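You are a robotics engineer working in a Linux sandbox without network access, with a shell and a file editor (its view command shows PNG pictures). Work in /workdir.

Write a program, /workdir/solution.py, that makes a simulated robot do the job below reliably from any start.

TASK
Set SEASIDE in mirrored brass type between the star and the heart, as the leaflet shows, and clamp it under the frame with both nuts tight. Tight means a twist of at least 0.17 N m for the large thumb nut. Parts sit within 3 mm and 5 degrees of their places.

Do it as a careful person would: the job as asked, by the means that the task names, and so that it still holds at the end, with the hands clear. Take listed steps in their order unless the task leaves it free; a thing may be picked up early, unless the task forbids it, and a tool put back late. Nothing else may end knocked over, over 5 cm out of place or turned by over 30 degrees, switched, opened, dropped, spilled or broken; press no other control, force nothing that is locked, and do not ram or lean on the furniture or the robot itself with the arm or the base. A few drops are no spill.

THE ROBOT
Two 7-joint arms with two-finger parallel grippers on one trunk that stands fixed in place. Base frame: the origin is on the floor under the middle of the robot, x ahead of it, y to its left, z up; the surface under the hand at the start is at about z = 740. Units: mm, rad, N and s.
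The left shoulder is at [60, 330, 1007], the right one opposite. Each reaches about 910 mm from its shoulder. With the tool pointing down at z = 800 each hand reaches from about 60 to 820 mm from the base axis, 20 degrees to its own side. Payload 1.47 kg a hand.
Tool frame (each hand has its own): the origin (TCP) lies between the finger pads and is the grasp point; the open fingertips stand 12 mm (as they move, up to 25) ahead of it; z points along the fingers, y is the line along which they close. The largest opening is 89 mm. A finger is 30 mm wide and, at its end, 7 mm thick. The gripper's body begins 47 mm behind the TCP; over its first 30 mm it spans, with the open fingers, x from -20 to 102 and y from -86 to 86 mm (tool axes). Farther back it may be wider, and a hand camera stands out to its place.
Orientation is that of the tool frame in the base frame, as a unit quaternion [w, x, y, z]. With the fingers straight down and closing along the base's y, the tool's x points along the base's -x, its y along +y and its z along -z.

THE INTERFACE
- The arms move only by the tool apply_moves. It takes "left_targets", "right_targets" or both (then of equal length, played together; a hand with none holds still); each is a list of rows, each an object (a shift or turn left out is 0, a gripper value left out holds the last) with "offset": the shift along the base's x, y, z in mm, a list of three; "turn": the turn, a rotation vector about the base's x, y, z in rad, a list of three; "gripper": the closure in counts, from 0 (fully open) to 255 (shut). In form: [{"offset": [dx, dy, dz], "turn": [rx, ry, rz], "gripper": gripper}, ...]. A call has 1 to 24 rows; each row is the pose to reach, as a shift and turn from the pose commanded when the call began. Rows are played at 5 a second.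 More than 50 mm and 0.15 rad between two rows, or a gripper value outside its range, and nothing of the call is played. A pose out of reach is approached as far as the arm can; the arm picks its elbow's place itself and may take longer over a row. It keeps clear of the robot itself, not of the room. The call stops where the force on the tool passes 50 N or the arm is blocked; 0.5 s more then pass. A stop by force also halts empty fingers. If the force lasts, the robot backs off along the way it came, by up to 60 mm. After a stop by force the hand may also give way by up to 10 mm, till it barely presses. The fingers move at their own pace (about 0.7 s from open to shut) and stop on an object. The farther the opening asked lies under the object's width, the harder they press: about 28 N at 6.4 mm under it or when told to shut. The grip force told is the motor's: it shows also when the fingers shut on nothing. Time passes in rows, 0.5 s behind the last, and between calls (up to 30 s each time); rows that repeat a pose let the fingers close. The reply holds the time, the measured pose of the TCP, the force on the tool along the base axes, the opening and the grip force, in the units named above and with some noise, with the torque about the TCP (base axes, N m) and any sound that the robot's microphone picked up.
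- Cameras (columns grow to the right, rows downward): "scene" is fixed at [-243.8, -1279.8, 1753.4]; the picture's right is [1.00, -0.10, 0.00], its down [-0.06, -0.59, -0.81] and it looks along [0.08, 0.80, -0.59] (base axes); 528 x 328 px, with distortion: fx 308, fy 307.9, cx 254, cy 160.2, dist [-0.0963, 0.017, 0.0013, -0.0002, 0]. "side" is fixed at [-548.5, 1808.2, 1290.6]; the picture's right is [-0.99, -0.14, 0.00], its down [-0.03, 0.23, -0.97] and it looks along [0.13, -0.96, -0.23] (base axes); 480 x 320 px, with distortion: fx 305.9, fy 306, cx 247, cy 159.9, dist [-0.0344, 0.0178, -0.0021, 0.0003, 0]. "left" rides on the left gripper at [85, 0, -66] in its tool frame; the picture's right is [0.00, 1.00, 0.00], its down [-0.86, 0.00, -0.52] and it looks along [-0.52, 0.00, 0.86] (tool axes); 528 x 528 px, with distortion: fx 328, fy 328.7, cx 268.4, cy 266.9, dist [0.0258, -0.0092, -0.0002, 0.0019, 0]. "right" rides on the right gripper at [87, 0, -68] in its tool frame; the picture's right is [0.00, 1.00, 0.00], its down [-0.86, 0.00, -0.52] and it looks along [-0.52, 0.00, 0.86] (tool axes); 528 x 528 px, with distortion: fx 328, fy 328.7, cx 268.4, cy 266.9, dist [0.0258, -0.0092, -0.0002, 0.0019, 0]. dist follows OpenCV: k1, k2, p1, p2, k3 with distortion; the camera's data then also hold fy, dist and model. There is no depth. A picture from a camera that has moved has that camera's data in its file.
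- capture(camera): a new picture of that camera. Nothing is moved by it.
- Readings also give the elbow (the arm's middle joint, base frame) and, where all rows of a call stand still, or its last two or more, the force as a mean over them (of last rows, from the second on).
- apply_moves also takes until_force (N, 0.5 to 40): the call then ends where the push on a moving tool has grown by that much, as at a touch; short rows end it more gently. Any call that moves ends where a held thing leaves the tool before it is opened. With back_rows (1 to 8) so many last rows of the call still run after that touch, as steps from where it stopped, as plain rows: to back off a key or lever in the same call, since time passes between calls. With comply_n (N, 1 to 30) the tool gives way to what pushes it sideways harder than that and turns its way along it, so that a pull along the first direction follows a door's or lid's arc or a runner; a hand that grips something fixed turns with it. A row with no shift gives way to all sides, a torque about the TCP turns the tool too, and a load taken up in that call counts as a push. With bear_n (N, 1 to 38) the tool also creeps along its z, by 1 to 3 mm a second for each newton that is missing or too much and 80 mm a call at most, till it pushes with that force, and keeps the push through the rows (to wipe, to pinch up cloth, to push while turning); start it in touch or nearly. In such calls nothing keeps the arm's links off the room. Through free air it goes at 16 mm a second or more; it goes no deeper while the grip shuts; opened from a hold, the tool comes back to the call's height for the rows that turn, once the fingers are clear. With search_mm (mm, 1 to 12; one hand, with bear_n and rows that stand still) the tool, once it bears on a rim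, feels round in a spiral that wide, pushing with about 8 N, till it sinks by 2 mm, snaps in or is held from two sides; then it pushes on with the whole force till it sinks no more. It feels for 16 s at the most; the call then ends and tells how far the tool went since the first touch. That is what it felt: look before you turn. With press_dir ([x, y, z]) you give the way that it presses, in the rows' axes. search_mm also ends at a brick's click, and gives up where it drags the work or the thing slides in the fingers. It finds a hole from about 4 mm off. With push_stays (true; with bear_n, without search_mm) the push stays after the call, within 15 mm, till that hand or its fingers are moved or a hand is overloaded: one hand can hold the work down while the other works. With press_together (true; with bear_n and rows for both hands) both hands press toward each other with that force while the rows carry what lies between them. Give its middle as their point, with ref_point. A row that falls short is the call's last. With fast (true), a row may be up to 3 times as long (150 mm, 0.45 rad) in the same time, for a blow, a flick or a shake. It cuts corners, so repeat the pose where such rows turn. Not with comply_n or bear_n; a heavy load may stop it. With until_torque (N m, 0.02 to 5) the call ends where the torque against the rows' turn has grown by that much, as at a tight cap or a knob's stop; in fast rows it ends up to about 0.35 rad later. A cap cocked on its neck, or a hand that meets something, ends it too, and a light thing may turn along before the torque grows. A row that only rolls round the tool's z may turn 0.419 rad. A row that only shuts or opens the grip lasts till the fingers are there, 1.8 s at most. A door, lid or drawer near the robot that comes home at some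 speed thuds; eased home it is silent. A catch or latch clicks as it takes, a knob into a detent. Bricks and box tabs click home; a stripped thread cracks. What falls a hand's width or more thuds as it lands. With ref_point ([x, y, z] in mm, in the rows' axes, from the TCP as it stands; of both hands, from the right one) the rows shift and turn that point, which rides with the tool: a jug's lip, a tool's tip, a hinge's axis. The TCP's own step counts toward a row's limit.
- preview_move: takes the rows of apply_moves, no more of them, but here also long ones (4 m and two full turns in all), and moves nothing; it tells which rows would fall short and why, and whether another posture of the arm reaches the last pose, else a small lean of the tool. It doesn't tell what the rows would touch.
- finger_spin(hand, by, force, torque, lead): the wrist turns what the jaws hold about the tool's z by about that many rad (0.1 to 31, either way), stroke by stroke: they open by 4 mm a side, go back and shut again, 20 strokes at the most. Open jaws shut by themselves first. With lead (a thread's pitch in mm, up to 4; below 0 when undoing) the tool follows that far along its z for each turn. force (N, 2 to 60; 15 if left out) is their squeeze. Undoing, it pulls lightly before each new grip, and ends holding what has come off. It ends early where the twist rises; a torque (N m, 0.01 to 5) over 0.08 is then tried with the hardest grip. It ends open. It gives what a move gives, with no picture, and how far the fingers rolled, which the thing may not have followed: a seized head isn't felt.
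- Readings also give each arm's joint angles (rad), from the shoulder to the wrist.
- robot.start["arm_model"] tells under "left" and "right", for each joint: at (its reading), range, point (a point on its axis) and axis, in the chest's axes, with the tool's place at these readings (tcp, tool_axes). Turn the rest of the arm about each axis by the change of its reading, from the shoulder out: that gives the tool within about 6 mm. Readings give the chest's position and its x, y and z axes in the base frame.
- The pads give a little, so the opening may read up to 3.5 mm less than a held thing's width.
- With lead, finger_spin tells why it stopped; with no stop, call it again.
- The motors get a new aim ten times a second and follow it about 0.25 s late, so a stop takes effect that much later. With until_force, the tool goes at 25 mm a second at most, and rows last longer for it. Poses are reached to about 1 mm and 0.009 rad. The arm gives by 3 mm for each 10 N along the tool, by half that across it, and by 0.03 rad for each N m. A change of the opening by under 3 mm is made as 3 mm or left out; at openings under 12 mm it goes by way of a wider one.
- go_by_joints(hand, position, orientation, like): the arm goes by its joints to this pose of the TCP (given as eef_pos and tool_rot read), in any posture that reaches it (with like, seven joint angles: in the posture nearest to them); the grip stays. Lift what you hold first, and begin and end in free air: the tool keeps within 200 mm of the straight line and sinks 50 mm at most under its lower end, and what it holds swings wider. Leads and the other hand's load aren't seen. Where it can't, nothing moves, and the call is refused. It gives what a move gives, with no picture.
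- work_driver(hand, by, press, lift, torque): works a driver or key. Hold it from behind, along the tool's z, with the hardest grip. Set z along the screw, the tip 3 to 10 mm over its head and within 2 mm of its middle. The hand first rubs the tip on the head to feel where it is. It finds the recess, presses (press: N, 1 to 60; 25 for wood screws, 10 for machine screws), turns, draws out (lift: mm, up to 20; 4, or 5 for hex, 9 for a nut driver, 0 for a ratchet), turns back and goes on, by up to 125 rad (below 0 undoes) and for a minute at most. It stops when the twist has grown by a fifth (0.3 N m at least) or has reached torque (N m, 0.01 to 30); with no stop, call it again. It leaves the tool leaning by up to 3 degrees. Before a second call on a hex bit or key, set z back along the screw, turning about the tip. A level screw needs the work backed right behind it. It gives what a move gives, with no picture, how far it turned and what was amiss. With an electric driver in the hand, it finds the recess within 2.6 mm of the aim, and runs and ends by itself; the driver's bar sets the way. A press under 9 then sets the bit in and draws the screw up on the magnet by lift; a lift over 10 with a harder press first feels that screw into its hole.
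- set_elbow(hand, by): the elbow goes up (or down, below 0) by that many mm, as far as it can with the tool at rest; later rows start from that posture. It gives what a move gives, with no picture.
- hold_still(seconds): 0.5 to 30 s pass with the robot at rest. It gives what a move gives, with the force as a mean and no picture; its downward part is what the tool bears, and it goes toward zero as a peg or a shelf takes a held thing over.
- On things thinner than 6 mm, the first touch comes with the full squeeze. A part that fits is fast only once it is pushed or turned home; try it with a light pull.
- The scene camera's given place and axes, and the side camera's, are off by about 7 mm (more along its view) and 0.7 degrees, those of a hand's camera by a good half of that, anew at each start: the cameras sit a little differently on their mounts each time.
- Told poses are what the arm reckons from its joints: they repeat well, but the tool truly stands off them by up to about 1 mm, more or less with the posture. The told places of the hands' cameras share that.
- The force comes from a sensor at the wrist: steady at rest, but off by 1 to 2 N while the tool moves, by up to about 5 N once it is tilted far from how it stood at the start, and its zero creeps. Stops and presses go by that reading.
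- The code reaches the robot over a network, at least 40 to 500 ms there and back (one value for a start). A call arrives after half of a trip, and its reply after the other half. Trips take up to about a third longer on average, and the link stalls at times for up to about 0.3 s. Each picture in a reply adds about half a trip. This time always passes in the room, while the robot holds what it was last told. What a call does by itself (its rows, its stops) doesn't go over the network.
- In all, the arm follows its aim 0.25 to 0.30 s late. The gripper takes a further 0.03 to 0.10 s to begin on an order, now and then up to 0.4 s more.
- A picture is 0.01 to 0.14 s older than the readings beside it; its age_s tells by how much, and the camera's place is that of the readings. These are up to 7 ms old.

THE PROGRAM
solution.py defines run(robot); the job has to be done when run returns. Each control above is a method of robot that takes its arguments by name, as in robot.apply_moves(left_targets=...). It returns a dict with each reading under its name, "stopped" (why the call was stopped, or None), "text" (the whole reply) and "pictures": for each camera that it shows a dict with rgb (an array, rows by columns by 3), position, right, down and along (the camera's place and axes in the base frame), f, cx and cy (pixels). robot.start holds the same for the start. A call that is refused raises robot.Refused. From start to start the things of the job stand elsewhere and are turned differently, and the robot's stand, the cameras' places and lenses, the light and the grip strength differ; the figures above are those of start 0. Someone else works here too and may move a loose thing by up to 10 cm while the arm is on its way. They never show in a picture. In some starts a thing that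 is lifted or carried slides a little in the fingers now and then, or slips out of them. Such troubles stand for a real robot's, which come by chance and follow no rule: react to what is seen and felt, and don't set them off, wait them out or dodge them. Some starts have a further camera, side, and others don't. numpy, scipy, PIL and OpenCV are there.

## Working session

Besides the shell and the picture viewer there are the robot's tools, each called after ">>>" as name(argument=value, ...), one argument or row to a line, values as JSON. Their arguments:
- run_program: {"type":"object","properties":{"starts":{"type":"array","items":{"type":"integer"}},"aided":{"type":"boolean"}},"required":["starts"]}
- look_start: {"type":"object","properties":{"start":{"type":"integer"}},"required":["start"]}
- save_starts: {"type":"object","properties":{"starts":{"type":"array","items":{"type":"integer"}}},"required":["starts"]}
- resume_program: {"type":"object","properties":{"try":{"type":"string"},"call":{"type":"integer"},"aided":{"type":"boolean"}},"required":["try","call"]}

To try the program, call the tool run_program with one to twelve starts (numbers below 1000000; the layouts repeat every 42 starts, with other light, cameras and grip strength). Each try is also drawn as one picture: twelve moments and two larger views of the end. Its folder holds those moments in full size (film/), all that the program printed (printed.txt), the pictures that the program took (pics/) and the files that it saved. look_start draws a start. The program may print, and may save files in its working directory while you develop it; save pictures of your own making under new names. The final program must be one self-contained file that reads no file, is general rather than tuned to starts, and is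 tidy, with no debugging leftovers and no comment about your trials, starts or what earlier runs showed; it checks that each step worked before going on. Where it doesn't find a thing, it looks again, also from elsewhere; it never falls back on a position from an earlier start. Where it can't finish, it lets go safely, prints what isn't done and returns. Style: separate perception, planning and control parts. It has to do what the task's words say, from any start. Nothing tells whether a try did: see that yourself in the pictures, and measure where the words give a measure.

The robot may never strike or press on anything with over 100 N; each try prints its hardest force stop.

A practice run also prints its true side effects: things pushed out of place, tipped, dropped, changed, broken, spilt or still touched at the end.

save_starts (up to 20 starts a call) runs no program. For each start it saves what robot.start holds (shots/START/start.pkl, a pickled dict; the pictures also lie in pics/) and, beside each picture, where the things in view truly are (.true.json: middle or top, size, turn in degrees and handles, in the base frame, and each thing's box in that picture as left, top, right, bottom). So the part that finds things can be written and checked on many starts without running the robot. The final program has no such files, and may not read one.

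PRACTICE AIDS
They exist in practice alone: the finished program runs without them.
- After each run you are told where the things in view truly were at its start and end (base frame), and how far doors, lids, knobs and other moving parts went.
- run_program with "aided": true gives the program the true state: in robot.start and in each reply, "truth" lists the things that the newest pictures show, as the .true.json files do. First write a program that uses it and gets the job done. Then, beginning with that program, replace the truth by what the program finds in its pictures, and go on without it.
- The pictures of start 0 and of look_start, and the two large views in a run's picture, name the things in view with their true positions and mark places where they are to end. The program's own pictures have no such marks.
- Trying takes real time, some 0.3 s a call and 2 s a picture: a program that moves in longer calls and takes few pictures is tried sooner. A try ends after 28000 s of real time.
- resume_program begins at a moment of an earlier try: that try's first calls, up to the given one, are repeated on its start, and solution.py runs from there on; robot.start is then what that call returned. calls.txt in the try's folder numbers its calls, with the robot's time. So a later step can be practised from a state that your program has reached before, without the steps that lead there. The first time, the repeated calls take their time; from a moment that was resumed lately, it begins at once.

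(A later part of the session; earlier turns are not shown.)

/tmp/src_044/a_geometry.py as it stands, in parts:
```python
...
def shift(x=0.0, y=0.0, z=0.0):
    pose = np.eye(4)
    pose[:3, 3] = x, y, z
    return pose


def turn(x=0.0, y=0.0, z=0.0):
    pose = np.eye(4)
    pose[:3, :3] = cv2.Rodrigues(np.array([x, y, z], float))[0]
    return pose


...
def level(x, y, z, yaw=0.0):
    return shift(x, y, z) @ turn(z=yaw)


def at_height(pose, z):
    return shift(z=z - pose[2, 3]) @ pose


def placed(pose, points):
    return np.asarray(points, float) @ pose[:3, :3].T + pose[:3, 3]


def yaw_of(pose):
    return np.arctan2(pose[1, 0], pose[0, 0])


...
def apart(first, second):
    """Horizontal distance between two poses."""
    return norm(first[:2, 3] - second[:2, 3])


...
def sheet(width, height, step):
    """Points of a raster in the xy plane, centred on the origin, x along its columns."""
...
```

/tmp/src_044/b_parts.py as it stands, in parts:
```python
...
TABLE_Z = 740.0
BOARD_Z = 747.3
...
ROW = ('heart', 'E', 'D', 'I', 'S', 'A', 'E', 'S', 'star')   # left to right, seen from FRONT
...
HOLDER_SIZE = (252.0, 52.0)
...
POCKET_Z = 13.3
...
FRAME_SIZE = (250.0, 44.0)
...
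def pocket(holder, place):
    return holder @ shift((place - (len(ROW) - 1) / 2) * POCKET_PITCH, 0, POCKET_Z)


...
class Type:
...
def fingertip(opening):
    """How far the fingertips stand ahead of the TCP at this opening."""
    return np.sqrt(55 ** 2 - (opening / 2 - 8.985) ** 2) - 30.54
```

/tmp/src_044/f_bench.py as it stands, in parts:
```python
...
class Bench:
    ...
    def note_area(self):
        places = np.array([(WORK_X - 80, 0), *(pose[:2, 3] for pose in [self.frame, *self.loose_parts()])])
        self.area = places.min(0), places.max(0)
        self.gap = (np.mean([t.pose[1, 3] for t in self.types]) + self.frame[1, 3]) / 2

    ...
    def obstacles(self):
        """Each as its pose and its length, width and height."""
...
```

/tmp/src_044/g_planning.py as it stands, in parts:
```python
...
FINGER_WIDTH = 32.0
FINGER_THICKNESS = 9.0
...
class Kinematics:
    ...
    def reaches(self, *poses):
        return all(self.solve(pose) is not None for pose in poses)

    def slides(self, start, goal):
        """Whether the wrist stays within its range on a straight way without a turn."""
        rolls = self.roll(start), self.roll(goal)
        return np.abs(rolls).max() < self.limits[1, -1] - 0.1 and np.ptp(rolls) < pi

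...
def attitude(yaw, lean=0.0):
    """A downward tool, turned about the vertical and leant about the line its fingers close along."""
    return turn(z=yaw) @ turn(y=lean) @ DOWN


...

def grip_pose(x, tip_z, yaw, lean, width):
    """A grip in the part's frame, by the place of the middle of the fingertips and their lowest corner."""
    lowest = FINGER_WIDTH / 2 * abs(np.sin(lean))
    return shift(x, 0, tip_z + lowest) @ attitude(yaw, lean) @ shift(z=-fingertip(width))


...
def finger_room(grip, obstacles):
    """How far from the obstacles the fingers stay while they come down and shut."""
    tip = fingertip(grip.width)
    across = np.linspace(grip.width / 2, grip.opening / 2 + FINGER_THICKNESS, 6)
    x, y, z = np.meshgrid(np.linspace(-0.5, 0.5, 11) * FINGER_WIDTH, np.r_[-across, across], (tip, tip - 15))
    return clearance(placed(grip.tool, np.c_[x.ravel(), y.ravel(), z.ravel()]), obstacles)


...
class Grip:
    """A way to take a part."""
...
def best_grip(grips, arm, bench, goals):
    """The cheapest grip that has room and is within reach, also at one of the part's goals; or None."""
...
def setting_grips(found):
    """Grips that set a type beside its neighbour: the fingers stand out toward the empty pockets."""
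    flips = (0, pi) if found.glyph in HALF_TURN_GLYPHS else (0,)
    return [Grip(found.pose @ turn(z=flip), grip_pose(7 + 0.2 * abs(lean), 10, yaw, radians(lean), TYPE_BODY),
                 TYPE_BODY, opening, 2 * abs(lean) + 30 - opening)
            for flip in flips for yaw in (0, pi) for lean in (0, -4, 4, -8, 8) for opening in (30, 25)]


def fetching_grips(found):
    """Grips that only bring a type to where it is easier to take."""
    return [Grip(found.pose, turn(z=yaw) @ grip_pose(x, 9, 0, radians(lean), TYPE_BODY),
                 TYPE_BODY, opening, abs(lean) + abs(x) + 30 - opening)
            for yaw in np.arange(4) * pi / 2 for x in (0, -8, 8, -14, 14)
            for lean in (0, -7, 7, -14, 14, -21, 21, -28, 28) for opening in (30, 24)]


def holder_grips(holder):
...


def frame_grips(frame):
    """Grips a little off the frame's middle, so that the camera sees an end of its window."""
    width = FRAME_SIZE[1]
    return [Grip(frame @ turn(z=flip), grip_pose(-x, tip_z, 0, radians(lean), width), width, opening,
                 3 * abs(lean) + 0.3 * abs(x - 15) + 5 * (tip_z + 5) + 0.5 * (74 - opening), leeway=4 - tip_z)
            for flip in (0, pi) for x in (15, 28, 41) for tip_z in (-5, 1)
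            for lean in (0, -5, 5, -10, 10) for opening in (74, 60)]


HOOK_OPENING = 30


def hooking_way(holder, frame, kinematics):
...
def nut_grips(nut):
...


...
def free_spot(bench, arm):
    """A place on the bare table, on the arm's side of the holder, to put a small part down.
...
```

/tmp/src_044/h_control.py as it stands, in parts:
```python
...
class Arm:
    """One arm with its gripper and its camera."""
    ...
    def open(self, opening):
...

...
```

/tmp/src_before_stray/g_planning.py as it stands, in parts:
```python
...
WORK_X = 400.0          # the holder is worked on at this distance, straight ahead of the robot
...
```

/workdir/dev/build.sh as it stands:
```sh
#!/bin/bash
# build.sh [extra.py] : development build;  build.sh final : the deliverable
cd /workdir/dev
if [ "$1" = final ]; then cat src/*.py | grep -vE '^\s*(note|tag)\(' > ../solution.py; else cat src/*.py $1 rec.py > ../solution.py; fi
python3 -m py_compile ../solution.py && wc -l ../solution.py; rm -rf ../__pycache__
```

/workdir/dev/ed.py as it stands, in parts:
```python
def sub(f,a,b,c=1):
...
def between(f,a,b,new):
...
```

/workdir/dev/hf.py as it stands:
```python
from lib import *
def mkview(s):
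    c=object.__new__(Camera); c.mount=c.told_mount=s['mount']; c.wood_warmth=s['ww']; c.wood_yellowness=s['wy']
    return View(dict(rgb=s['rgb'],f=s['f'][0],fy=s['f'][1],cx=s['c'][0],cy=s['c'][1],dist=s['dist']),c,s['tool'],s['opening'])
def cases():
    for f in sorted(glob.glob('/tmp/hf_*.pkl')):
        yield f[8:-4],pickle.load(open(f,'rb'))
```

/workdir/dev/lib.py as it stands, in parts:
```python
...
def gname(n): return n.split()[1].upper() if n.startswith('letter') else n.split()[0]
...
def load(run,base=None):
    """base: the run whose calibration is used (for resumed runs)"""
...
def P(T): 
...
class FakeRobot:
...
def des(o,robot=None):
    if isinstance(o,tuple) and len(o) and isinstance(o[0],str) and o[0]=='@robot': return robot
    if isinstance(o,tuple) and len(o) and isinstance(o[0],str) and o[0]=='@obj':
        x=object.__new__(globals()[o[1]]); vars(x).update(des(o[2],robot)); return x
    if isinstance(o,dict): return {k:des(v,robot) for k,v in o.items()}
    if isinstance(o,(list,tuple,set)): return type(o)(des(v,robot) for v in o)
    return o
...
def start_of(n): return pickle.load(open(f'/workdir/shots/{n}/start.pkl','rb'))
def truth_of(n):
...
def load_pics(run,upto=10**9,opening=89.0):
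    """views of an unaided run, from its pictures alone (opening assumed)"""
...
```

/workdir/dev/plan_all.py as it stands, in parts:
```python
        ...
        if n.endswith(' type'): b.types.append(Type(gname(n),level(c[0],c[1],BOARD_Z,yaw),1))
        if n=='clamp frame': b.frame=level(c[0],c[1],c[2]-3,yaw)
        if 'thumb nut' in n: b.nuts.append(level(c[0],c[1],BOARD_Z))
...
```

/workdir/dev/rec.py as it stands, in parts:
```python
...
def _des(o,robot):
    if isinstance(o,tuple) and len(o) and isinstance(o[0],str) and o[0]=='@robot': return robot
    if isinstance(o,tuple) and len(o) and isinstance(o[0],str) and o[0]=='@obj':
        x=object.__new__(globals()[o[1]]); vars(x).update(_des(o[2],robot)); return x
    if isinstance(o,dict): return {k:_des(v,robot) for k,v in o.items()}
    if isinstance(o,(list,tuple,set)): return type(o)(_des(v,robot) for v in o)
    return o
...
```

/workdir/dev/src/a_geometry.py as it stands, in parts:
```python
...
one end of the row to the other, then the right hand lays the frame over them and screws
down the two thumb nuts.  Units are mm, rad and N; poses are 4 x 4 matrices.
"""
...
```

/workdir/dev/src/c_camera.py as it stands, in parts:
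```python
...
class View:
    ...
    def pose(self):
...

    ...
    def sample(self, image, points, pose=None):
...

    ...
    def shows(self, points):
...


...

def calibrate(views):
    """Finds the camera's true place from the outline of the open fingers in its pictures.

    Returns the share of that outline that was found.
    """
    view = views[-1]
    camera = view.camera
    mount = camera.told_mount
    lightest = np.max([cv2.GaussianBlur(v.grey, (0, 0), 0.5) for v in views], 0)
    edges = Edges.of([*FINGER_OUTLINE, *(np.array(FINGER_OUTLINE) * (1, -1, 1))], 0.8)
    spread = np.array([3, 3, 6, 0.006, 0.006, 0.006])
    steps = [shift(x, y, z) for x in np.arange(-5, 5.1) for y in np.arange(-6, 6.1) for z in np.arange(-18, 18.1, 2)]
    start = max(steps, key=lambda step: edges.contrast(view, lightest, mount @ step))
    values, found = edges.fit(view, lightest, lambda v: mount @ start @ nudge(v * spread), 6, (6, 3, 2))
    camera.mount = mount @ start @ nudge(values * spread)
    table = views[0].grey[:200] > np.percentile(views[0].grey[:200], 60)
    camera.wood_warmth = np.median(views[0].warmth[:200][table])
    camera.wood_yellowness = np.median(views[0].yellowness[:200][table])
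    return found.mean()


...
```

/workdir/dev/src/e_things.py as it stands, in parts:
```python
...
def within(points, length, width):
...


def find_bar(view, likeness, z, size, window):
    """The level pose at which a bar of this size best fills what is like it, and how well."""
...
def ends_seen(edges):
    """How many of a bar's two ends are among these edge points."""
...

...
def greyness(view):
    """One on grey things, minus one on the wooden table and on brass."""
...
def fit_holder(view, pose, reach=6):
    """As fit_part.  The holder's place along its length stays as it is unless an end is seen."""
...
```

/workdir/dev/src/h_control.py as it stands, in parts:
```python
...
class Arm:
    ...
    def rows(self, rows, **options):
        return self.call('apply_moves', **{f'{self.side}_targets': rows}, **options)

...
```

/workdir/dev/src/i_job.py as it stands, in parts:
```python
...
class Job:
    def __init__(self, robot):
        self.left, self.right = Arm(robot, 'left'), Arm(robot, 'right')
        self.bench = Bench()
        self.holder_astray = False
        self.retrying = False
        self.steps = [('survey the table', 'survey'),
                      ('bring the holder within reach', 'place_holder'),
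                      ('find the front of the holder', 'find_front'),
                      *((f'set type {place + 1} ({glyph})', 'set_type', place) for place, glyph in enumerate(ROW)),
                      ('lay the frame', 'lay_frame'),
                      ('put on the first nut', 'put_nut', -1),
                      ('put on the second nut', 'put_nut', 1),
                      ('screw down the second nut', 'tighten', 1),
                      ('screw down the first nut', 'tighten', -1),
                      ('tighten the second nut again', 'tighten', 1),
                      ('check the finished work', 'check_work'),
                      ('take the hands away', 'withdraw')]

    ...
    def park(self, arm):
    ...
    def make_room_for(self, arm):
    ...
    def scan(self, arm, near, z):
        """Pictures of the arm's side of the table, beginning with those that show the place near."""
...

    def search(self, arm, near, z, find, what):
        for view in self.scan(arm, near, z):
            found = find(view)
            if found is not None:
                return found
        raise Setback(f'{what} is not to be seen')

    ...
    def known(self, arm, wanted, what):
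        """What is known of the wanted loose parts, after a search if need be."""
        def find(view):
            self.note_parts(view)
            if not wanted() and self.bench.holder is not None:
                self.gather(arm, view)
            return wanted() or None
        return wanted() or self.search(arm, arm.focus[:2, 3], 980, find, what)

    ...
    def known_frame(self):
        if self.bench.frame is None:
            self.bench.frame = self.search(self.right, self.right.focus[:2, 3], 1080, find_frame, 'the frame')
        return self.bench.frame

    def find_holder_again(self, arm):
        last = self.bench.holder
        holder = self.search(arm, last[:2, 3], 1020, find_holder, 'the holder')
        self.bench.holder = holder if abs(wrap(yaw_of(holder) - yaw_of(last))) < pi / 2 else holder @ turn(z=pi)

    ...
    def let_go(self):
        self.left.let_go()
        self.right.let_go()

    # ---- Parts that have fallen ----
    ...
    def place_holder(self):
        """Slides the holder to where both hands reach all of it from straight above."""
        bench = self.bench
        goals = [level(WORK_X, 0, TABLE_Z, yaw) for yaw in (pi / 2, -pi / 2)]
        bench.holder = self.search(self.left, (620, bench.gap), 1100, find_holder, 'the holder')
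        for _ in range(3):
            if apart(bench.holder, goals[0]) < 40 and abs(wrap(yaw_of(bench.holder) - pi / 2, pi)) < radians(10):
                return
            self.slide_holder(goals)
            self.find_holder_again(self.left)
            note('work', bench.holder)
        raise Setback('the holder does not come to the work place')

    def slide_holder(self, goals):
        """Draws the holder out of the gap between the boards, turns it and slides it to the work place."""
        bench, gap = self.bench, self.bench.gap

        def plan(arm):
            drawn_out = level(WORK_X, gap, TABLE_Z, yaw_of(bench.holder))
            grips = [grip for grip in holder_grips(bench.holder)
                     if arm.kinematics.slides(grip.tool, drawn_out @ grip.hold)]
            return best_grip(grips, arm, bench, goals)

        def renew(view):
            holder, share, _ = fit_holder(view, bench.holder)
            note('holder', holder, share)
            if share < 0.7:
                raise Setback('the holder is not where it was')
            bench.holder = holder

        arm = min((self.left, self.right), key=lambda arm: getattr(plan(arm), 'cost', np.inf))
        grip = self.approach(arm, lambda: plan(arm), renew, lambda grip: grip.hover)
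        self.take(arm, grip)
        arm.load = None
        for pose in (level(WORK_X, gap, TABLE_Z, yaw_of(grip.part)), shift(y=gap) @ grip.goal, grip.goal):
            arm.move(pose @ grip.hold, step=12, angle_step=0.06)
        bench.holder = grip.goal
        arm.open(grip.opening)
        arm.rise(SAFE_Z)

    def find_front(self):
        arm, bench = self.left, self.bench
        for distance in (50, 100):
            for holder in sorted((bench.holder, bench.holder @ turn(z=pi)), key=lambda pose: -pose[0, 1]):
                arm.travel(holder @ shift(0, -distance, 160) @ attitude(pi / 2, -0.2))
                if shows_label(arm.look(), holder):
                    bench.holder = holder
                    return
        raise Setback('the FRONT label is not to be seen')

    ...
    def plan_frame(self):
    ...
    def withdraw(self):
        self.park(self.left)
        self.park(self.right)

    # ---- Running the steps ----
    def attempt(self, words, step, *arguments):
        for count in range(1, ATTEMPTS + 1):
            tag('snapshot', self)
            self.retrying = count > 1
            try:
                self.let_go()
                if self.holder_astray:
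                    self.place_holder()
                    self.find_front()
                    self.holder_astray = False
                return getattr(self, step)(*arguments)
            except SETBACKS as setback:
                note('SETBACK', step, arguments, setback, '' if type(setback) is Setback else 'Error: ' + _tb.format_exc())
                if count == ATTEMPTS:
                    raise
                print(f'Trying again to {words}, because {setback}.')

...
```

View /tmp/m.png

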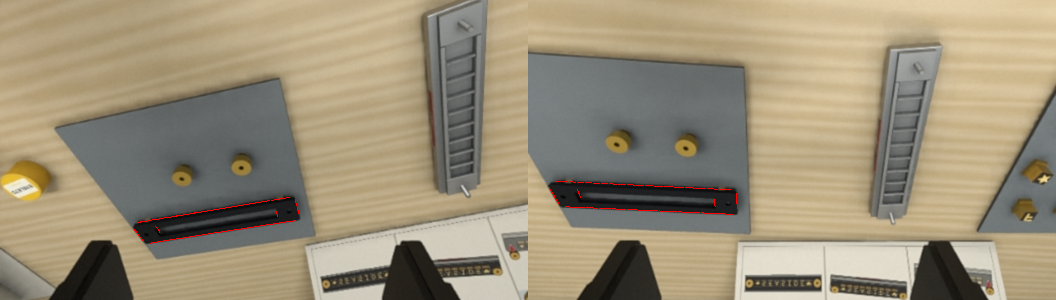

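```bash
cd /workdir/dev; cat > /tmp/b.py <<'E'
from lib import *
import re
# first pictures of every logged run (survey + holder search), for offline tests
for d in sorted(glob.glob('/workdir/runs/0[2-4]*')):
    run=os.path.basename(d)
    if not os.path.exists(d+'/log.pkl') or os.path.exists(f'/tmp/sv_{run}.pkl'): continue
    tr=open(d+'/trace.txt').read()
    if 'survey' not in tr or ' work ' not in tr: continue
    try: V=load(run)
    except Exception as e: print(run,'skip'); continue
    m=re.search(r'# (\d+) work',tr); last=int(m.group(1))
    seq=[dict(n=n,side=v.side,rgb=v.rgb.astype(np.uint8),tool=v.tool,opening=v.opening,mount=v.camera.mount,ww=v.camera.wood_warmth,wy=v.camera.wood_yellowness,f=v.focal,c=v.centre,dist=v.distortion,truth=v.truth) for n,v in sorted(V.items()) if n<=last]
    pickle.dump(seq,open(f'/tmp/sv_{run}.pkl','wb'))
V=load_pics('047_start351',35)
pickle.dump([dict(n=n,side=v.side,rgb=v.rgb.astype(np.uint8),tool=v.tool,opening=v.opening,mount=v.camera.mount,ww=v.camera.wood_warmth,wy=v.camera.wood_yellowness,f=v.focal,c=v.centre,dist=v.distortion,truth=truth_of(351)) for n,v in sorted(V.items())],open('/tmp/sv_047_start351.pkl','wb'))
E
./py /tmp/b.py; cat > /tmp/b.py <<'E'
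from hf import *
R=[]
for f in sorted(glob.glob('/tmp/sv_*.pkl')):
    for s in pickle.load(open(f,'rb')):
        if s['tool'][2,3]<1000 or not s['truth']: continue
        t=[t for t in s['truth'] if t['name']=='type holder']
        if not t: continue
        v=mkview(s); H=level(*t[0]['centre'][:2],740,radians(t[0]['yaw']))
        top=placed(H,sheet(240,32,2)+(0,0,20)); 
        if not v.shows(top).all(): continue
        w=cv2.blur(v.warmth,(3,3))
        h=v.sample(w,top); g=sheet(300,110,2); ringm=~within(g,270,80); pts=placed(H,g); ok=ringm&v.shows(pts)
        wd=v.sample(w,pts)[ok]; 
        R.append((f[8:-4],s['n'],s['side'][0],s['ww'],*np.percentile(h,[50,85]),*np.percentile(wd,[25,50]),np.median(v.sample(v.grey,pts)[ok])))
A=np.array([r[3:] for r in R],float); print(len(R))
print('ww, holder50, holder85, wood25, wood50, grey'); print(np.round(np.percentile(A,[0,5,25,50,75,95,100],axis=0),3).tolist())
np.set_printoptions(precision=3)
D=np.c_[A[:,0]-A[:,1],A[:,0]-A[:,2],A[:,0]-A[:,3],A[:,0]-A[:,4]]
print(np.percentile(D,[0,5,25,50,75,95,100],axis=0))
for i in np.argsort(D[:,0])[:14]: print(R[i][:3],A[i])
print()
for i in np.argsort(-D[:,3])[:8]: print(R[i][:3],A[i])
E
./py /tmp/b.py; grep -n "greyness\|wood_warmth" src/*.py
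```

```text
234
ww, holder50, holder85, wood25, wood50, grey
[[0.054, -0.052, -0.047, 0.05, 0.056, 127.535], [0.055, -0.048, -0.039, 0.056, 0.062, 137.135], [0.087, -0.016, -0.009, 0.086, 0.091, 151.652], [0.097, -0.004, 0.002, 0.098, 0.103, 159.295], [0.11, 0.009, 0.016, 0.111, 0.116, 171.993], [0.132, 0.039, 0.047, 0.137, 0.142, 189.233], [0.145, 0.056, 0.065, 0.15, 0.156, 209.317]]
[[ 0.063  0.052 -0.03  -0.035]
 [ 0.091  0.082 -0.007 -0.012]
 [ 0.1    0.091 -0.003 -0.009]
 [ 0.102  0.094 -0.001 -0.006]
 [ 0.104  0.098  0.001 -0.004]
 [ 0.108  0.102  0.003 -0.001]
 [ 0.112  0.105  0.005  0.   ]]
('047_start351', 26, 'l') [  0.11    0.047   0.058   0.138   0.143 178.406]
('047_start351', 30, 'l') [  0.11    0.046   0.055   0.126   0.136 209.317]
('047_start351', 22, 'l') [  0.11    0.046   0.057   0.14    0.145 158.71 ]
('047_start351', 33, 'l') [  0.11    0.042   0.049   0.137   0.143 176.882]
('024_start24', 17, 'l') [  0.1     0.019   0.028   0.118   0.124 188.26 ]
('024_start24', 36, 'l') [  0.1     0.015   0.02    0.115   0.12  186.18 ]
('038_start221', 17, 'l') [  0.132   0.044   0.051   0.142   0.148 161.122]
('021_start12', 17, 'l') [  0.132   0.042   0.055   0.138   0.144 139.48 ]
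('029_start29', 17, 'l') [  0.145   0.056   0.065   0.15    0.156 171.79 ]
('047_start351', 9, 'r') [  0.109   0.019   0.027   0.116   0.122 179.539]
('021_start12', 14, 'l') [  0.132   0.041   0.048   0.135   0.141 167.146]
('021_start11', 17, 'l') [  0.128   0.037   0.046   0.134   0.14  165.321]
('038_start221', 33, 'l') [  0.132   0.041   0.047   0.137   0.142 156.542]
('020_start11', 17, 'l') [  0.128   0.037   0.045   0.134   0.139 173.721]

('032_start37', 33, 'l') [  0.113   0.005   0.011   0.108   0.113 134.042]
('024_start19', 35, 'l') [  0.084  -0.026  -0.019   0.08    0.084 136.682]
('038_start214', 34, 'l') [  0.102  -0.004   0.      0.098   0.103 150.646]
('032_start31', 34, 'l') [  0.11    0.005   0.011   0.106   0.111 154.394]
('020_start8', 33, 'l') [  0.093  -0.014  -0.007   0.089   0.094 151.941]
('039_start228', 34, 'l') [  0.098  -0.011  -0.006   0.095   0.099 144.794]
('043_start249', 34, 'l') [  0.115   0.012   0.017   0.112   0.116 167.426]
('027_start13', 34, 'l') [  0.096  -0.013  -0.007   0.092   0.097 141.484]
src/c_camera.py:15:        self.wood_warmth = self.wood_yellowness = None
src/c_camera.py:177:    camera.wood_warmth = np.median(views[0].warmth[:200][table])
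src/e_things.py:71:def greyness(view):
src/e_things.py:73:    return np.clip((view.camera.wood_warmth - 0.05 - view.warmth) / 0.025, -1, 1)
src/e_things.py:85:    grey = view.sample(greyness(view).astype(np.float32), points[None])[0] > 0
src/e_things.py:114:    score, pose = find_bar(view, greyness(view), TABLE_Z + POCKET_Z, HOLDER_SIZE, window=(192, 30))
```

```bash
cd /workdir/dev; cat > /tmp/b.py <<'E'
from hf import *
R=[];N=[]
for f in sorted(glob.glob('/tmp/sv_*.pkl')):
    S=pickle.load(open(f,'rb'))
    for side in ('left','right'):
        vs=[mkview(s) for s in S if s['side']==side]
        # reference: unclipped table in front of the boards, from all views of this camera
        pts=sheet(120,500,6)+(440,0,740); ref=[]
        for v in vs:
            ok=v.shows(pts)&(v.sample(v.rgb[...,0],pts)<235)&(v.sample(v.grey,pts)>110)
            ref.append(np.c_[v.sample(v.warmth,pts)[ok],v.sample(v.yellowness,pts)[ok]])
        ref=np.vstack(ref)
        if len(ref)<100: continue
        ref=np.median(ref,0); v=vs[0]; top=lambda a:a[:200]
        old=top(v.grey)>np.percentile(top(v.grey),60); row=[np.median(top(v.warmth)[old])-ref[0],np.median(top(v.yellowness)[old])-ref[1]]
        g,w,y,m=(np.vstack([top(a) for a in arrs]) for arrs in zip(*[(u.grey,u.warmth,u.yellowness,u.rgb.max(-1)) for u in vs[:2]]))
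        for lim,pc in ((240,60),(230,60),(240,50)):
            ok=m<lim; sel=ok&(g>np.percentile(g[ok],pc)); row+=[np.median(w[sel])-ref[0],np.median(y[sel])-ref[1]]
        R.append(row); N.append((f[8:-4],side,'%.2f'%np.mean(top(v.rgb.max(-1))[old]>250),'%.2f'%np.mean(m>240)))
R=np.array(R); np.set_printoptions(precision=3); print(len(R)); print(np.percentile(R,[0,2,10,50,90,98,100],axis=0))
for i in np.argsort(R[:,0])[:7]: print(N[i],R[i])
E
./py /tmp/b.py
```

```text
173
[[-0.029 -0.006 -0.006 -0.003 -0.006 -0.003 -0.005 -0.003]
 [-0.006 -0.003 -0.005 -0.003 -0.004 -0.003 -0.003 -0.002]
 [-0.004 -0.002 -0.003 -0.002 -0.002 -0.002 -0.002 -0.001]
 [ 0.     0.     0.001  0.001  0.002  0.001  0.002  0.001]
 [ 0.009  0.005  0.008  0.005  0.008  0.005  0.008  0.005]
 [ 0.014  0.01   0.018  0.012  0.018  0.011  0.018  0.011]
 [ 0.125  0.073  0.125  0.074  0.125  0.074  0.122  0.072]]
('047_start351', 'left', '0.73', '0.36') [-0.029 -0.006  0.003  0.002  0.005  0.004  0.005  0.004]
('024_start24', 'left', '0.80', '0.35') [-0.019 -0.001  0.003  0.002  0.004  0.003  0.004  0.003]
('033_start44', 'left', '0.00', '0.00') [-0.006 -0.004 -0.005 -0.003 -0.005 -0.003 -0.005 -0.003]
('024_start20', 'left', '0.00', '0.01') [-0.006 -0.002 -0.005 -0.002 -0.003 -0.001 -0.003 -0.001]
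('039_start225', 'left', '0.00', '0.00') [-0.006 -0.003 -0.006 -0.003 -0.006 -0.003 -0.004 -0.003]
('038_start221', 'left', '0.26', '0.07') [-0.005 -0.001 -0.     0.     0.001  0.001 -0.     0.   ]
('045_start332', 'left', '0.00', '0.08') [-0.005 -0.002 -0.002 -0.001  0.001  0.    -0.    -0.   ]
```

```bash
cd /workdir/dev; python3 - <<'E'
from ed import *
sub('c_camera.py','''    table = views[0].grey[:200] > np.percentile(views[0].grey[:200], 60)
    camera.wood_warmth = np.median(views[0].warmth[:200][table])
    camera.wood_yellowness = np.median(views[0].yellowness[:200][table])
    return found.mean()
''','''    camera.wood_warmth, camera.wood_yellowness = wood_colour(views)
    return found.mean()
''')
sub('c_camera.py','''def calibrate(views):''','''def wood_colour(views):
    """The table's warmth and yellowness, from the lighter half of what isn't overexposed in the pictures' tops."""
    pixels = np.vstack([np.dstack([v.grey, v.warmth, v.yellowness])[:200][v.rgb[:200].max(-1) < 240] for v in views])
    return np.median(pixels[pixels[:, 0] > np.median(pixels[:, 0]), 1:], 0)


def calibrate(views):''')
sub('g_planning.py','''def grip_pose(x, tip_z, yaw, lean, width):
    """A grip in the part's frame, by the place of the middle of the fingertips and their lowest corner."""
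    lowest = FINGER_WIDTH / 2 * abs(np.sin(lean))
    return shift(x, 0, tip_z + lowest) @ attitude(yaw, lean) @ shift(z=-fingertip(width))
''','''def grip_pose(x, tip_z, yaw, lean, width, cant=0.0):
    """A grip in the part's frame, by the place of the middle of the fingertips and their lowest corner.

    A hand that cants has one finger lower than the other.
    """
    lowest = FINGER_WIDTH / 2 * abs(np.sin(lean)) + (width / 2 + FINGER_THICKNESS) * abs(np.sin(cant))
    return shift(x, 0, tip_z + lowest) @ attitude(yaw, lean) @ turn(x=cant) @ shift(z=-fingertip(width))
''')
between('g_planning.py','def frame_grips','HOOK_OPENING = 30','''def frame_grips(frame):
    """Grips a little off the frame's middle, so that the camera sees an end of its window."""
    width = FRAME_SIZE[1]
    tilts = [(lean, 0) for lean in (0, -5, 5, -10, 10)] + [(0, cant) for cant in (-3, 3, -6, 6, -10, 10)]
    return [Grip(frame @ turn(z=flip), grip_pose(-x, tip_z, 0, radians(lean), width, radians(cant)), width, opening,
                 3 * abs(lean) + 5 * abs(cant) + 0.3 * abs(x - 15) + 5 * (tip_z + 5) + 0.5 * (74 - opening),
                 leeway=4 - tip_z)
            for flip in (0, pi) for x in (15, 28, 41) for tip_z in (-5, 1)
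            for lean, cant in tilts for opening in (74, 60)]


''')
sub('i_job.py','''    def search(self, arm, near, z, find, what):
        for view in self.scan(arm, near, z):
            found = find(view)
            if found is not None:
                return found
        raise''','''    def search(self, arms, near, z, find, what):
        for arm in arms:
            for view in self.scan(arm, near, z):
                found = find(view)
                if found is not None:
                    return found
        raise''')
sub('i_job.py','self.search(arm, arm.focus[:2, 3], 980, find, what)','self.search([arm], arm.focus[:2, 3], 980, find, what)')
sub('i_job.py','''            self.bench.frame = self.search(self.right, self.right.focus[:2, 3], 1080, find_frame, 'the frame')''','''            self.bench.frame = self.search(self.arms[::-1], self.right.focus[:2, 3], 1080, find_frame, 'the frame')''')
sub('i_job.py','''    def find_holder_again(self, arm):
        last = self.bench.holder
        holder = self.search(arm, last''','''    def find_holder_again(self):
        last = self.bench.holder
        holder = self.search(self.arms, last''')
sub('i_job.py','self.find_holder_again(self.left)','self.find_holder_again()')
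sub('i_job.py','self.search(self.left, (620, bench.gap)','self.search(self.arms, (620, bench.gap)')
sub('i_job.py','''        self.left, self.right = Arm(robot, 'left'), Arm(robot, 'right')
''','''        self.arms = self.left, self.right = Arm(robot, 'left'), Arm(robot, 'right')
''')
sub('i_job.py','''        arm = min((self.left, self.right), key=''','''        arm = min(self.arms, key=''')
sub('i_job.py','''        self.left.let_go()
        self.right.let_go()
''','''        for arm in self.arms:
            arm.let_go()
''')
sub('i_job.py','''        self.park(self.left)
        self.park(self.right)
''','''        for arm in self.arms:
            self.park(arm)
''')
sub('i_job.py','''        arm, bench = self.left, self.bench
        for distance in (50, 100):''','''        arm, bench = self.left, self.bench
        self.make_room_for(arm)
        for distance in (50, 100):''')
E
grep -n "find_holder_again\|self.search" src/i_job.py
python3 - <<'E'
import re
s=open('/workdir/dev/rec.py').read()
s=s.replace("x=object.__new__(globals()[o[1]]); vars(x).update(_des(o[2],robot)); return x","x=object.__new__(globals()[o[1]]); vars(x).update(_des(o[2],robot))\n        if o[1]=='Job': x.arms=(x.left,x.right)\n        return x")
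open('/workdir/dev/rec.py','w').write(s)
s=open('/workdir/dev/lib.py').read()
s=s.replace("x=object.__new__(globals()[o[1]]); vars(x).update(des(o[2],robot)); return x","x=object.__new__(globals()[o[1]]); vars(x).update(des(o[2],robot))\n        if o[1]=='Job': x.arms=(x.left,x.right)\n        return x")
open('/workdir/dev/lib.py','w').write(s)
E
cat > margins.py <<'E'
from lib import *
def layout(s):
    T={}
    for k in range(s,1000,42):
        if os.path.exists(f'/workdir/shots/{k}'):
            for t in truth_of(k): T.setdefault((t['name'],round(t['centre'][0]/8),round(t['centre'][1]/8)),t)
    for d in glob.glob('/workdir/runs/0[2-4]*'):
        if int(d.split('start')[-1])%42==s and os.path.exists('/tmp/sv_'+os.path.basename(d)+'.pkl'):
            for e in pickle.load(open('/tmp/sv_'+os.path.basename(d)+'.pkl','rb'))[:4]:
                for t in e['truth'] or []: T.setdefault((t['name'],round(t['centre'][0]/8),round(t['centre'][1]/8)),t)
    L=[]
    for t in T.values():
        if not any(u['name']==t['name'] and norm(np.subtract(u['centre'],t['centre']))<12 for u in L): L.append(t)
    return L
def bench_of(s):
    r=FakeRobot(); r.start=start_of(s); job=Job(r); b=job.bench; H=None
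    for t in layout(s):
        n=t['name']; c=t['centre']; yaw=radians(t.get('yaw') or 0)
        if n.endswith(' type'): b.types.append(Type(gname(n),level(c[0],c[1],BOARD_Z,yaw),1))
        if n=='clamp frame': b.frame=level(c[0],c[1],c[2]-5.7,yaw)
        if 'thumb nut' in n: b.nuts.append(level(c[0],c[1],BOARD_Z))
        if n=='type holder' and H is None: H=level(c[0],c[1],TABLE_Z,yaw)
    b.note_area(); return job,b,H
def outward(pose,k,d):
    w=pose[:2,3]-k.shoulder[:2]; return shift(*w/norm(w)*d)@pose
def margin(ok):
    last=-1
    for d in (0,10,20,30,45,60,100):
        if not ok(d): break
        last=d
    return last
E
cat > /tmp/b.py <<'E'
from margins import *
for s in range(42):
    job,b,H=bench_of(s); L,R=job.left,job.right; goals=[level(WORK_X,0,TABLE_Z,y) for y in (pi/2,-pi/2)]
    def okh(d):
        b.holder=h=shift(x=d)@H; out=level(WORK_X,b.gap,TABLE_Z,yaw_of(H))
        return any(best_grip([g for g in holder_grips(h) if a.kinematics.slides(g.tool,out@g.hold)],a,b,goals) for a in (L,R))
    mh=margin(okh); b.holder=goals[0]
    mt=[]
    for t in b.types:
        if t.glyph in ROW and norm(t.pose[:2,3]-L.kinematics.shoulder[:2])>640:
            mt.append(margin(lambda d:any(L.kinematics.reaches(g.hover,g.tool) for g in fetching_grips(Type(t.glyph,outward(t.pose,L.kinematics,d),1)) if g.opening==30 and abs(g.hold[0,2])>0.4)))
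    mn=[margin(lambda d:any(R.kinematics.reaches(g.hover,g.tool) for g in nut_grips(outward(n,R.kinematics,d)))) for n in b.nuts]
    F=b.frame; b.types=[]; b.filled=9
    def okf(d): b.frame=outward(F,R.kinematics,d); return job.plan_frame() is not None
    mf=margin(okf); b.frame=F; g=job.plan_frame()
    print(s,'H',mh,'T',min(mt,default=100),'N',mn,'F',mf,np.round(F[:2,3]),'' if g.cost<8 else P(g.hold),flush=True)
E
time ./py /tmp/b.py
```

```text
93:        return wanted() or self.search([arm], arm.focus[:2, 3], 980, find, what)
103:            self.bench.frame = self.search(self.arms[::-1], self.right.focus[:2, 3], 1080, find_frame, 'the frame')
106:    def find_holder_again(self):
108:        holder = self.search(self.arms, last[:2, 3], 1020, find_holder, 'the holder')
249:        bench.holder = self.search(self.arms, (620, bench.gap), 1100, find_holder, 'the holder')
254:            self.find_holder_again()
0 H 100 T 100 N [100, 100] F 100 [ 666. -290.] 
1 H 100 T 60 N [100, 100] F 100 [ 661. -385.] 
2 H 100 T 100 N [100, 100] F 100 [ 662. -381.] 
3 H 100 T 30 N [100, 100] F 100 [ 711. -376.] 
4 H 100 T 100 N [100, 100] F 100 [ 651. -368.] 
5 H 100 T 30 N [100, 100] F 60 [ 722. -320.] 
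6 H 100 T -1 N [100, 100] F 60 [ 749. -367.] 
7 H 100 T 30 N [100, 100] F 100 [ 708. -384.] 
8 H 60 T -1 N [60, 100] F 60 [ 749. -270.] 
9 H 100 T 30 N [100, 100] F 100 [ 692. -273.] 
10 H 100 T 100 N [100, 100] F 100 [ 665. -330.] 
11 H 100 T 30 N [100, 100] F 100 [ 647. -374.] 
12 H 60 T -1 N [100, 100] F 60 [ 753. -231.] 
13 H 100 T 60 N [100, 100] F 100 [ 658. -374.] 
14 H 100 T 30 N [100, 100] F 100 [ 719. -316.] 
15 H 30 T 30 N [100, 100] F 45 [ 768. -445.] <-15.00 1.20 19.49|-177.00 0.00 180.00>
16 H 100 T -1 N [100, 60] F 45 [ 764. -465.] <-15.00 1.20 19.49|-177.00 0.00 180.00>
17 H 100 T 30 N [100, 100] F 100 [ 717. -301.] 
18 H 100 T 60 N [100, 100] F 100 [ 656. -381.] 
19 H 100 T 100 N [100, 100] F 100 [ 647. -305.] 
20 H 100 T -1 N [100, 100] F 60 [ 761. -425.] 
21 H 100 T -1 N [60, 100] F 45 [ 765. -230.] 
22 H 100 T 100 N [100, 100] F 100 [ 646. -239.] 
23 H 100 T 100 N [100, 100] F 100 [ 642. -318.] 
24 H 100 T -1 N [100, 100] F 60 [ 757. -356.] 
25 H 100 T 30 N [100, 100] F 100 [ 716. -412.] 
26 H 100 T 100 N [100, 100] F 100 [ 655. -301.] 
27 H 100 T 60 N [100, 100] F 100 [ 667. -379.] 
28 H 100 T 30 N [100, 100] F 100 [ 706. -366.] 
29 H 100 T -1 N [100, 100] F 60 [ 758. -344.] 
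30 H 100 T 60 N [100, 100] F 100 [ 662. -340.] 
31 H 100 T 100 N [100, 100] F 100 [ 647. -365.] 
32 H 100 T -1 N [100, 100] F 60 [ 751. -341.] 
33 H 100 T 60 N [100, 100] F 100 [ 664. -388.] 
34 H 100 T 30 N [100, 100] F 100 [ 707. -248.] 
35 H 100 T 100 N [100, 100] F 100 [ 649. -278.] 
36 H 100 T 30 N [100, 100] F 100 [ 706. -411.] 
37 H 100 T 60 N [100, 100] F 100 [ 652. -408.] 
38 H 100 T -1 N [100, 100] F 60 [ 743. -344.] 
39 H 100 T 100 N [100, 100] F 100 [ 671. -288.] 
40 H 100 T 30 N [100, 100] F 100 [ 707. -417.] 
41 H 100 T 100 N [100, 100] F 100 [ 643. -372.] 
real	4m16.432s
user	4m13.715s
sys	0m0.360s
```

```bash
cd /workdir/dev; cat > /tmp/b.py <<'E'
from margins import *
for s in (3,6,8,12,15,16,20,21,24,29,32,38):
    job,b,H=bench_of(s); L=job.left; k=L.kinematics; b.holder=level(400,0,740,pi/2); out=[]
    T0=list(b.types)
    for t in T0:
        if t.glyph in ROW and norm(t.pose[:2,3]-k.shoulder[:2])>690:
            def ok(d):
                u=Type(t.glyph,outward(t.pose,k,d),1)
                return any(k.reaches(g.hover,g.tool) for g in fetching_grips(u) if g.opening==30)
            g=best_grip(setting_grips(t),L,b,[pocket(b.holder,3)]); f=best_grip(fetching_grips(t),L,b,[free_spot(b,L)@turn(z=j*pi/2) for j in range(4)])
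            n=sum(k.reaches(q.hover,q.tool) and finger_room(q,[o for o in b.obstacles() if apart(o[0],q.part)>1])>1.5 for q in fetching_grips(t))
            out.append('%s(%d %d y%d) m%d set%s fetch%.0f n%d'%(t.glyph,*t.pose[:2,3],np.degrees(yaw_of(t.pose)),margin(ok),'-' if g is None else '%.0f'%g.cost,f.cost if f else -1,n))
    print(s,*out,sep=' | ',flush=True)
k=job.left.kinematics; print(k.limits,k.shoulder)
for lean in (0,-7,-14,-21,-28,-35,7,14,21,28):
    r=[]
    for yaw in (0,pi):
        xs=[x for x in range(600,950,5) if k.reaches(shift(x,330,756)@attitude(yaw+0.3,radians(lean))@shift(z=-24),at_height(shift(x,330,756)@attitude(yaw+0.3,radians(lean))@shift(z=-24),857))]
        r.append(max(xs,default=0))
    print(lean,r)
E
time ./py /tmp/b.py
```

```text
3 | S(734 178 y90) m100 set4 fetch4 n240 | D(749 228 y7) m100 set5 fetch4 n220
6 | S(788 242 y1) m100 set15 fetch12 n68 | D(784 288 y90) m100 set- fetch12 n42
8 | S(784 328 y90) m100 set- fetch12 n42 | D(784 388 y90) m100 set- fetch12 n48
12 | S(782 330 y87) m100 set- fetch12 n42 | D(785 390 y87) m100 set- fetch12 n68
15 | star(712 68 y-90) m100 set10 fetch5 n188 | S(777 116 y-12) m100 set23 fetch19 n38 | D(768 189 y-125) m100 set17 fetch10 n160 | E(715 110 y-42) m100 set22 fetch5 n140
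16 | star(713 53 y-107) m100 set10 fetch4 n166 | S(784 128 y90) m60 set- fetch18 n68 | D(784 188 y90) m100 set- fetch11 n72
20 | S(784 178 y90) m100 set- fetch11 n72 | D(767 237 y58) m100 set12 fetch10 n176
21 | S(784 337 y89) m100 set- fetch12 n42 | D(785 397 y89) m100 set- fetch12 n58
24 | D(784 288 y90) m100 set- fetch12 n42 | S(784 228 y90) m100 set- fetch12 n70
29 | S(784 228 y90) m100 set- fetch12 n70 | D(784 288 y90) m100 set- fetch12 n42
32 | S(784 228 y90) m100 set- fetch12 n70 | D(784 288 y90) m100 set- fetch12 n42
38 | S(782 239 y91) m100 set- fetch12 n70 | D(784 288 y90) m100 set- fetch12 n42
[[-2.97 -1.94 -2.97  0.03 -2.97 -1.58 -2.97]
 [ 2.97  1.98  2.97  3.08  2.97  3.03  2.97]] [  60.1  329.9 1007.3]
0 [770, 770]
-7 [800, 735]
-14 [835, 705]
-21 [860, 670]
-28 [890, 640]
-35 [910, 605]
7 [735, 800]
14 [705, 835]
21 [670, 860]
28 [640, 890]
real	2m58.466s
user	2m57.221s
sys	0m0.166s
```

```bash
cd /workdir/dev; cat > /tmp/b.py <<'E'
from lib import *
# things whose true place changed between two pictures while no hand came near them
for d in sorted(glob.glob('/workdir/runs/0[2-4]*')):
    if not os.path.exists(d+'/log.pkl'): continue
    if 'survey' not in open(d+'/trace.txt').read(): continue
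    L=pickle.load(open(d+'/log.pkl','rb')); known=[]; out=[]; low=[]
    for e in L:
        r=e['reply']
        for h in ('left','right'):
            p=r.get(h+'_eef_pos')
            if p and p[2]<815: low.append((e['n'],p))
        for t in r.get('truth') or []:
            if 'centre' not in t or not any(k in t['name'] for k in (' type','holder','frame','nut')): continue
            c=np.array(t['centre']); same=[k for k in known if k[0]==t['name']]
            hit=[k for k in same if norm(k[1]-c)<4]
            if hit: hit[0][2]=e['n']; continue
            twins=2 if any(k in t['name'] for k in ('nut','letter s','letter e')) else 1
            if len(same)>=twins and c[2]<765 and c[0]>480:
                k=min(same,key=lambda k:norm(k[1]-c))
                if norm(k[1]-c)<120 and k[1][2]<765 and not any(n>=k[2] and norm(np.array(p[:2])-k[1][:2])<50 for n,p in low): out.append('%s %s->%s @%d'%(t['name'],k[1][:2],c[:2],e['n']))
            known.append([t['name'],c,e['n']])
    if out: print(os.path.basename(d),out)
print('done')
E
time ./py /tmp/b.py; grep -h "missed its grip" ../runs/0[34]*/trace.txt | wc -l
```

```text
021_start17 ['letter e type [612. 272.]->[533. 245.] @80']
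022_start22 ['large thumb nut [ 546. -230.]->[ 492. -200.] @21']
023_start18 ['large thumb nut [ 431. -189.]->[ 489. -218.] @40']
027_start13 ['letter e type [540. 298.]->[518. 207.] @64']
029_start28 ['large thumb nut [ 599. -307.]->[ 615. -299.] @232']
043_start246 ['star type [661. 121.]->[657. 126.] @210']
done
31
real	0m13.478s
user	0m10.830s
sys	0m2.392s
```

```bash
cd /workdir/runs; for f in 03[89]*/trace.txt 043*/trace.txt; do grep -n "missed its grip" $f | while IFS=: read ln rest; do echo "== $f"; awk -v l=$ln 'NR>=l-12 && NR<l && (/ plan / || NR>=l-2)' $f | tail -3 | cut -c1-170; awk -v l=$ln 'NR>l && NR<l+45 && /^T/' $f | head -2 | cut -c1-150; done; done | sed 's/apply_moves/am/; s/-0\.0/0/g; s/\.0\b//g; s/letter //g' | head -70
```

```text
== 038_start210/trace.txt
# 113 plan <684.8 277.5 747.3|0 0 89.9> <7 0 34.5|180 0 180> 30 2.02
. 115 am l {'until_force': 5} 190.5 [685.3, 284.9, 781.7] F [-0.1, 0, 0.3] w 29.9 0.1  
. 116 am l  191.5 [685.2, 285, 781.7] F [-0.1, 0.1, 0.3] w 0 21.6  
T 122 s type(698, 331, 760) y89 t0
T 140 s type(399, 59, 802) y90 t0
== 038_start212/trace.txt
# 194 plan <622.7 224.3 747.3|0 0 71.8> <7 0 34.5|180 0 180> 30 2.63
. 196 am l {'until_force': 5} 338.7 [625, 230.3, 781.7] F [0.4, 0.3, 0] w 30.3 0.1  
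. 197 am l  340.1 [625, 230.3, 781.9] F [0.3, 0.3, 0.1] w 0 15.7  
T 203 s type(563, 246, 760) y-109 t0
T 221 s type(400, 110, 803) y-90 t0
== 038_start219/trace.txt
# 89 plan <479.7 83.1 740|0 0 117.9> <7 0 34.5|180 0 0> 30 2.95
. 91 am l {'until_force': 5} 152.4 [476, 89.3, 774.4] F [0, -0.1, -0.2] w 30.4 0.2  
. 92 am l  153.4 [476, 89.3, 774.5] F [0.2, 0.4, -0.1] w 0 21.6  
T 98 e type(467, 18, 752) y118 t0
T 116 e type(403, -146, 802) y91 t0
== 038_start221/trace.txt
# 43 plan <540.2 177.1 747.3|0 0 -85.1> <7 0 34.5|180 0 0> 30 8.11
. 45 am l {'until_force': 5} 82.7 [541.1, 170.1, 781.7] F [0, 0.2, 0.2] w 30.4 0  
. 46 am l  84.2 [541, 170.1, 781.6] F [0, 0.3, 0.1] w 0 15.5  
T 52 heart type(500, 216, 760) y-89 t0
T 71 heart type(404, -176, 802) y90 t0
== 039_start231/trace.txt
# 77 plan <785.8 396.3 747.3|0 0 89.3> <0 3 35.2|-180 -7 -90> 30 10.03
. 79 am l {'until_force': 5} 121.1 [782.7, 396.1, 781.9] F [0.8, 0.3, 0.1] w 30.1 0  
. 80 am l  122.1 [782.7, 396.1, 782] F [0.8, 0.2, 0.1] w 0 21.8  
T 86 d type(746, 363, 760) y88 t0
T 105 d type(399, 129, 803) y-89 t0
== 043_start246/trace.txt
# 62 plan <606.3 300.9 747.3|0 0 159.1> <7 0 34.5|180 0 0> 30 4.42
. 64 am l {'until_force': 5} 108.7 [600.1, 303.4, 781.6] F [0.2, 0, 0.3] w 30 0  
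. 65 am l  110 [600.1, 303.4, 781.6] F [0.1, 0, 0.2] w 0 21.5  
T 71 e type(546, 311, 760) y168 t0
T 89 e type(403, -152, 802) y90 t0
== 043_start247/trace.txt
# 143 plan <612.7 177.7 747.3|0 0 -179.8> <7 0 34.5|180 0 0> 30 5.13
. 145 am l {'until_force': 5} 229.7 [605.9, 177.6, 782] F [0.4, 0, 0.2] w 30.4 0.1  
. 146 am l  231.1 [605.9, 177.6, 781.9] F [0.5, -0.2, 0.2] w 0 16.1  
T 152 e type(697, 228, 760) y173 t0
T 170 e type(398, -100, 803) y-90 t0
```

```bash
cd /workdir/runs; cat */trace.txt | grep SETBACK | sed -E 's/^# [0-9]+ SETBACK //; s/\[[-0-9 ]*\]//; s/: .*//' | sort | uniq -c | sort -rn | head -24;  cat */printed.txt | grep "^Trying" | sed -E 's/Trying again to //; s/type [0-9] \([a-zA-Z]*\)/type/' | sort | uniq -c | sort -rn; cat */trace.txt | grep "missed its grip" | awk '{print $4,$5}' | sort | uniq -c | tr '\n' ';'
```

```text
     54 set_type  a part slipped out of the left hand
     54 lay_frame  no grip has room and is within reach
     34 lay_frame  a part slipped out of the right hand
     29 lay_frame  the right hand missed its grip
     21 set_type  the left hand missed its grip
     19 put_nut  the right hand missed its grip
     15 set_type  a part slipped out of the left hand 
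     10 put_nut  a nut is not to be seen
      9 lay_frame  the frame has turned in the fingers
      8 put_nut  a part slipped out of the right hand
      7 tighten  the nut is not on its stud
      7 set_type  the holder is not where it was
      7 set_type  no grip has room and is within reach
      6 set_type  the left hand fell short
      6 set_type  the I type is not to be seen
      6 set_type  the D type is not to be seen
      5 set_type  the heart type is not to be seen
      5 lay_frame  the holder is not where it was
      5 lay_frame  go_by_joints was refused
      4 set_type  the type does not go into its pocket
      4 put_nut  the nut does not stay on its stud
      4 lay_frame  the frame does not go down over the types
      3 set_type  the left hand missed its grip 
      3 set_type  the S type is not to be seen
     27 set type, because a part slipped out of the left hand.
      9 set type, because the left hand missed its grip.
      6 lay the frame, because no grip has room and is within reach.
      6 bring the holder within reach, because the holder is not to be seen.
      5 lay the frame, because the frame does not go down over the types.
      2 put on the second nut, because the right hand missed its grip.
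      2 put on the second nut, because a part slipped out of the right hand.
      2 put on the first nut, because a part slipped out of the right hand.
      1 set type, because the type does not go into its pocket.
     16 hand missed;     29 lay_frame [];      6 put_nut [-1];     13 put_nut [1];      7 set_type [0];      5 set_type [1];      2 set_type [2];      2 set_type [3];      1 set_type [4];      1 set_type [5];      2 set_type [6];      3 set_type [7];      1 set_type [8];
```

```bash
cd /workdir/dev; ./build.sh; cat > /tmp/b.py <<'E'
from hf import *
R=[]
for f in sorted(glob.glob('/tmp/sv_*.pkl')):
    S=pickle.load(open(f,'rb')); vs=[mkview(s) for s in S]
    for side in ('left','right'):
        w=wood_colour([v for v,s in zip(vs,S) if s['side']==side][:2])
        for v,s in zip(vs,S):
            if s['side']==side: v.camera.wood_warmth,v.camera.wood_yellowness=w
    for v,s in zip(vs,S):
        if not (abs(s['tool'][2,3]-1100)<5 or abs(s['tool'][2,3]-1020)<3): continue
        score,pose=find_bar(v,greyness(v),TABLE_Z+POCKET_Z,HOLDER_SIZE,window=(192,30))
        p,share,e=fit_holder(v,pose@shift(z=-POCKET_Z))
        t=[t for t in s['truth'] or [] if t['name']=='type holder']
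        err=norm(p[:2,3]-t[0]['centre'][:2]) if t else np.nan
        R.append((score,share,ends_seen(e),err))
        if score<0.8 or share<0.8 or ends_seen(e)<2 or err>6 or '351' in f: print(f[8:-4],s['n'],np.round(R[-1],2))
R=np.array(R,float); print(len(R),np.nanpercentile(R,[0,5,50,100],axis=0))
E
./py /tmp/b.py
```

```text
2041 ../solution.py
020_start6 17 [0.89 0.99 2.   7.6 ]
024_start21 38 [0.58 1.   1.   2.84]
024_start21 41 [0.69 1.   1.   3.9 ]
024_start21 44 [0.7  1.   1.   2.86]
024_start21 47 [  0.54   0.52   1.   343.05]
024_start21 50 [  0.53   0.51   1.   344.73]
024_start21 53 [0.95 0.94 1.   2.89]
024_start21 56 [0.94 0.95 1.   0.92]
024_start21 59 [0.68 1.   1.   5.16]
024_start21 62 [0.68 1.   1.   1.88]
024_start21 65 [  0.58   0.5    1.   362.64]
024_start21 68 [  0.62   0.5    1.   365.83]
024_start23 17 [0.93 0.95 1.   1.43]
047_start351 22 [0.9  1.   2.   2.79]
047_start351 26 [0.89 1.   2.   3.45]
047_start351 30 [0.86 0.98 2.   4.67]
047_start351 33 [0.89 0.99 2.   3.08]
191 [[  0.53   0.5    1.     0.03]
 [  0.87   0.97   1.     0.55]
 [  0.93   1.     2.     1.69]
 [  0.98   1.     2.   365.83]]
```

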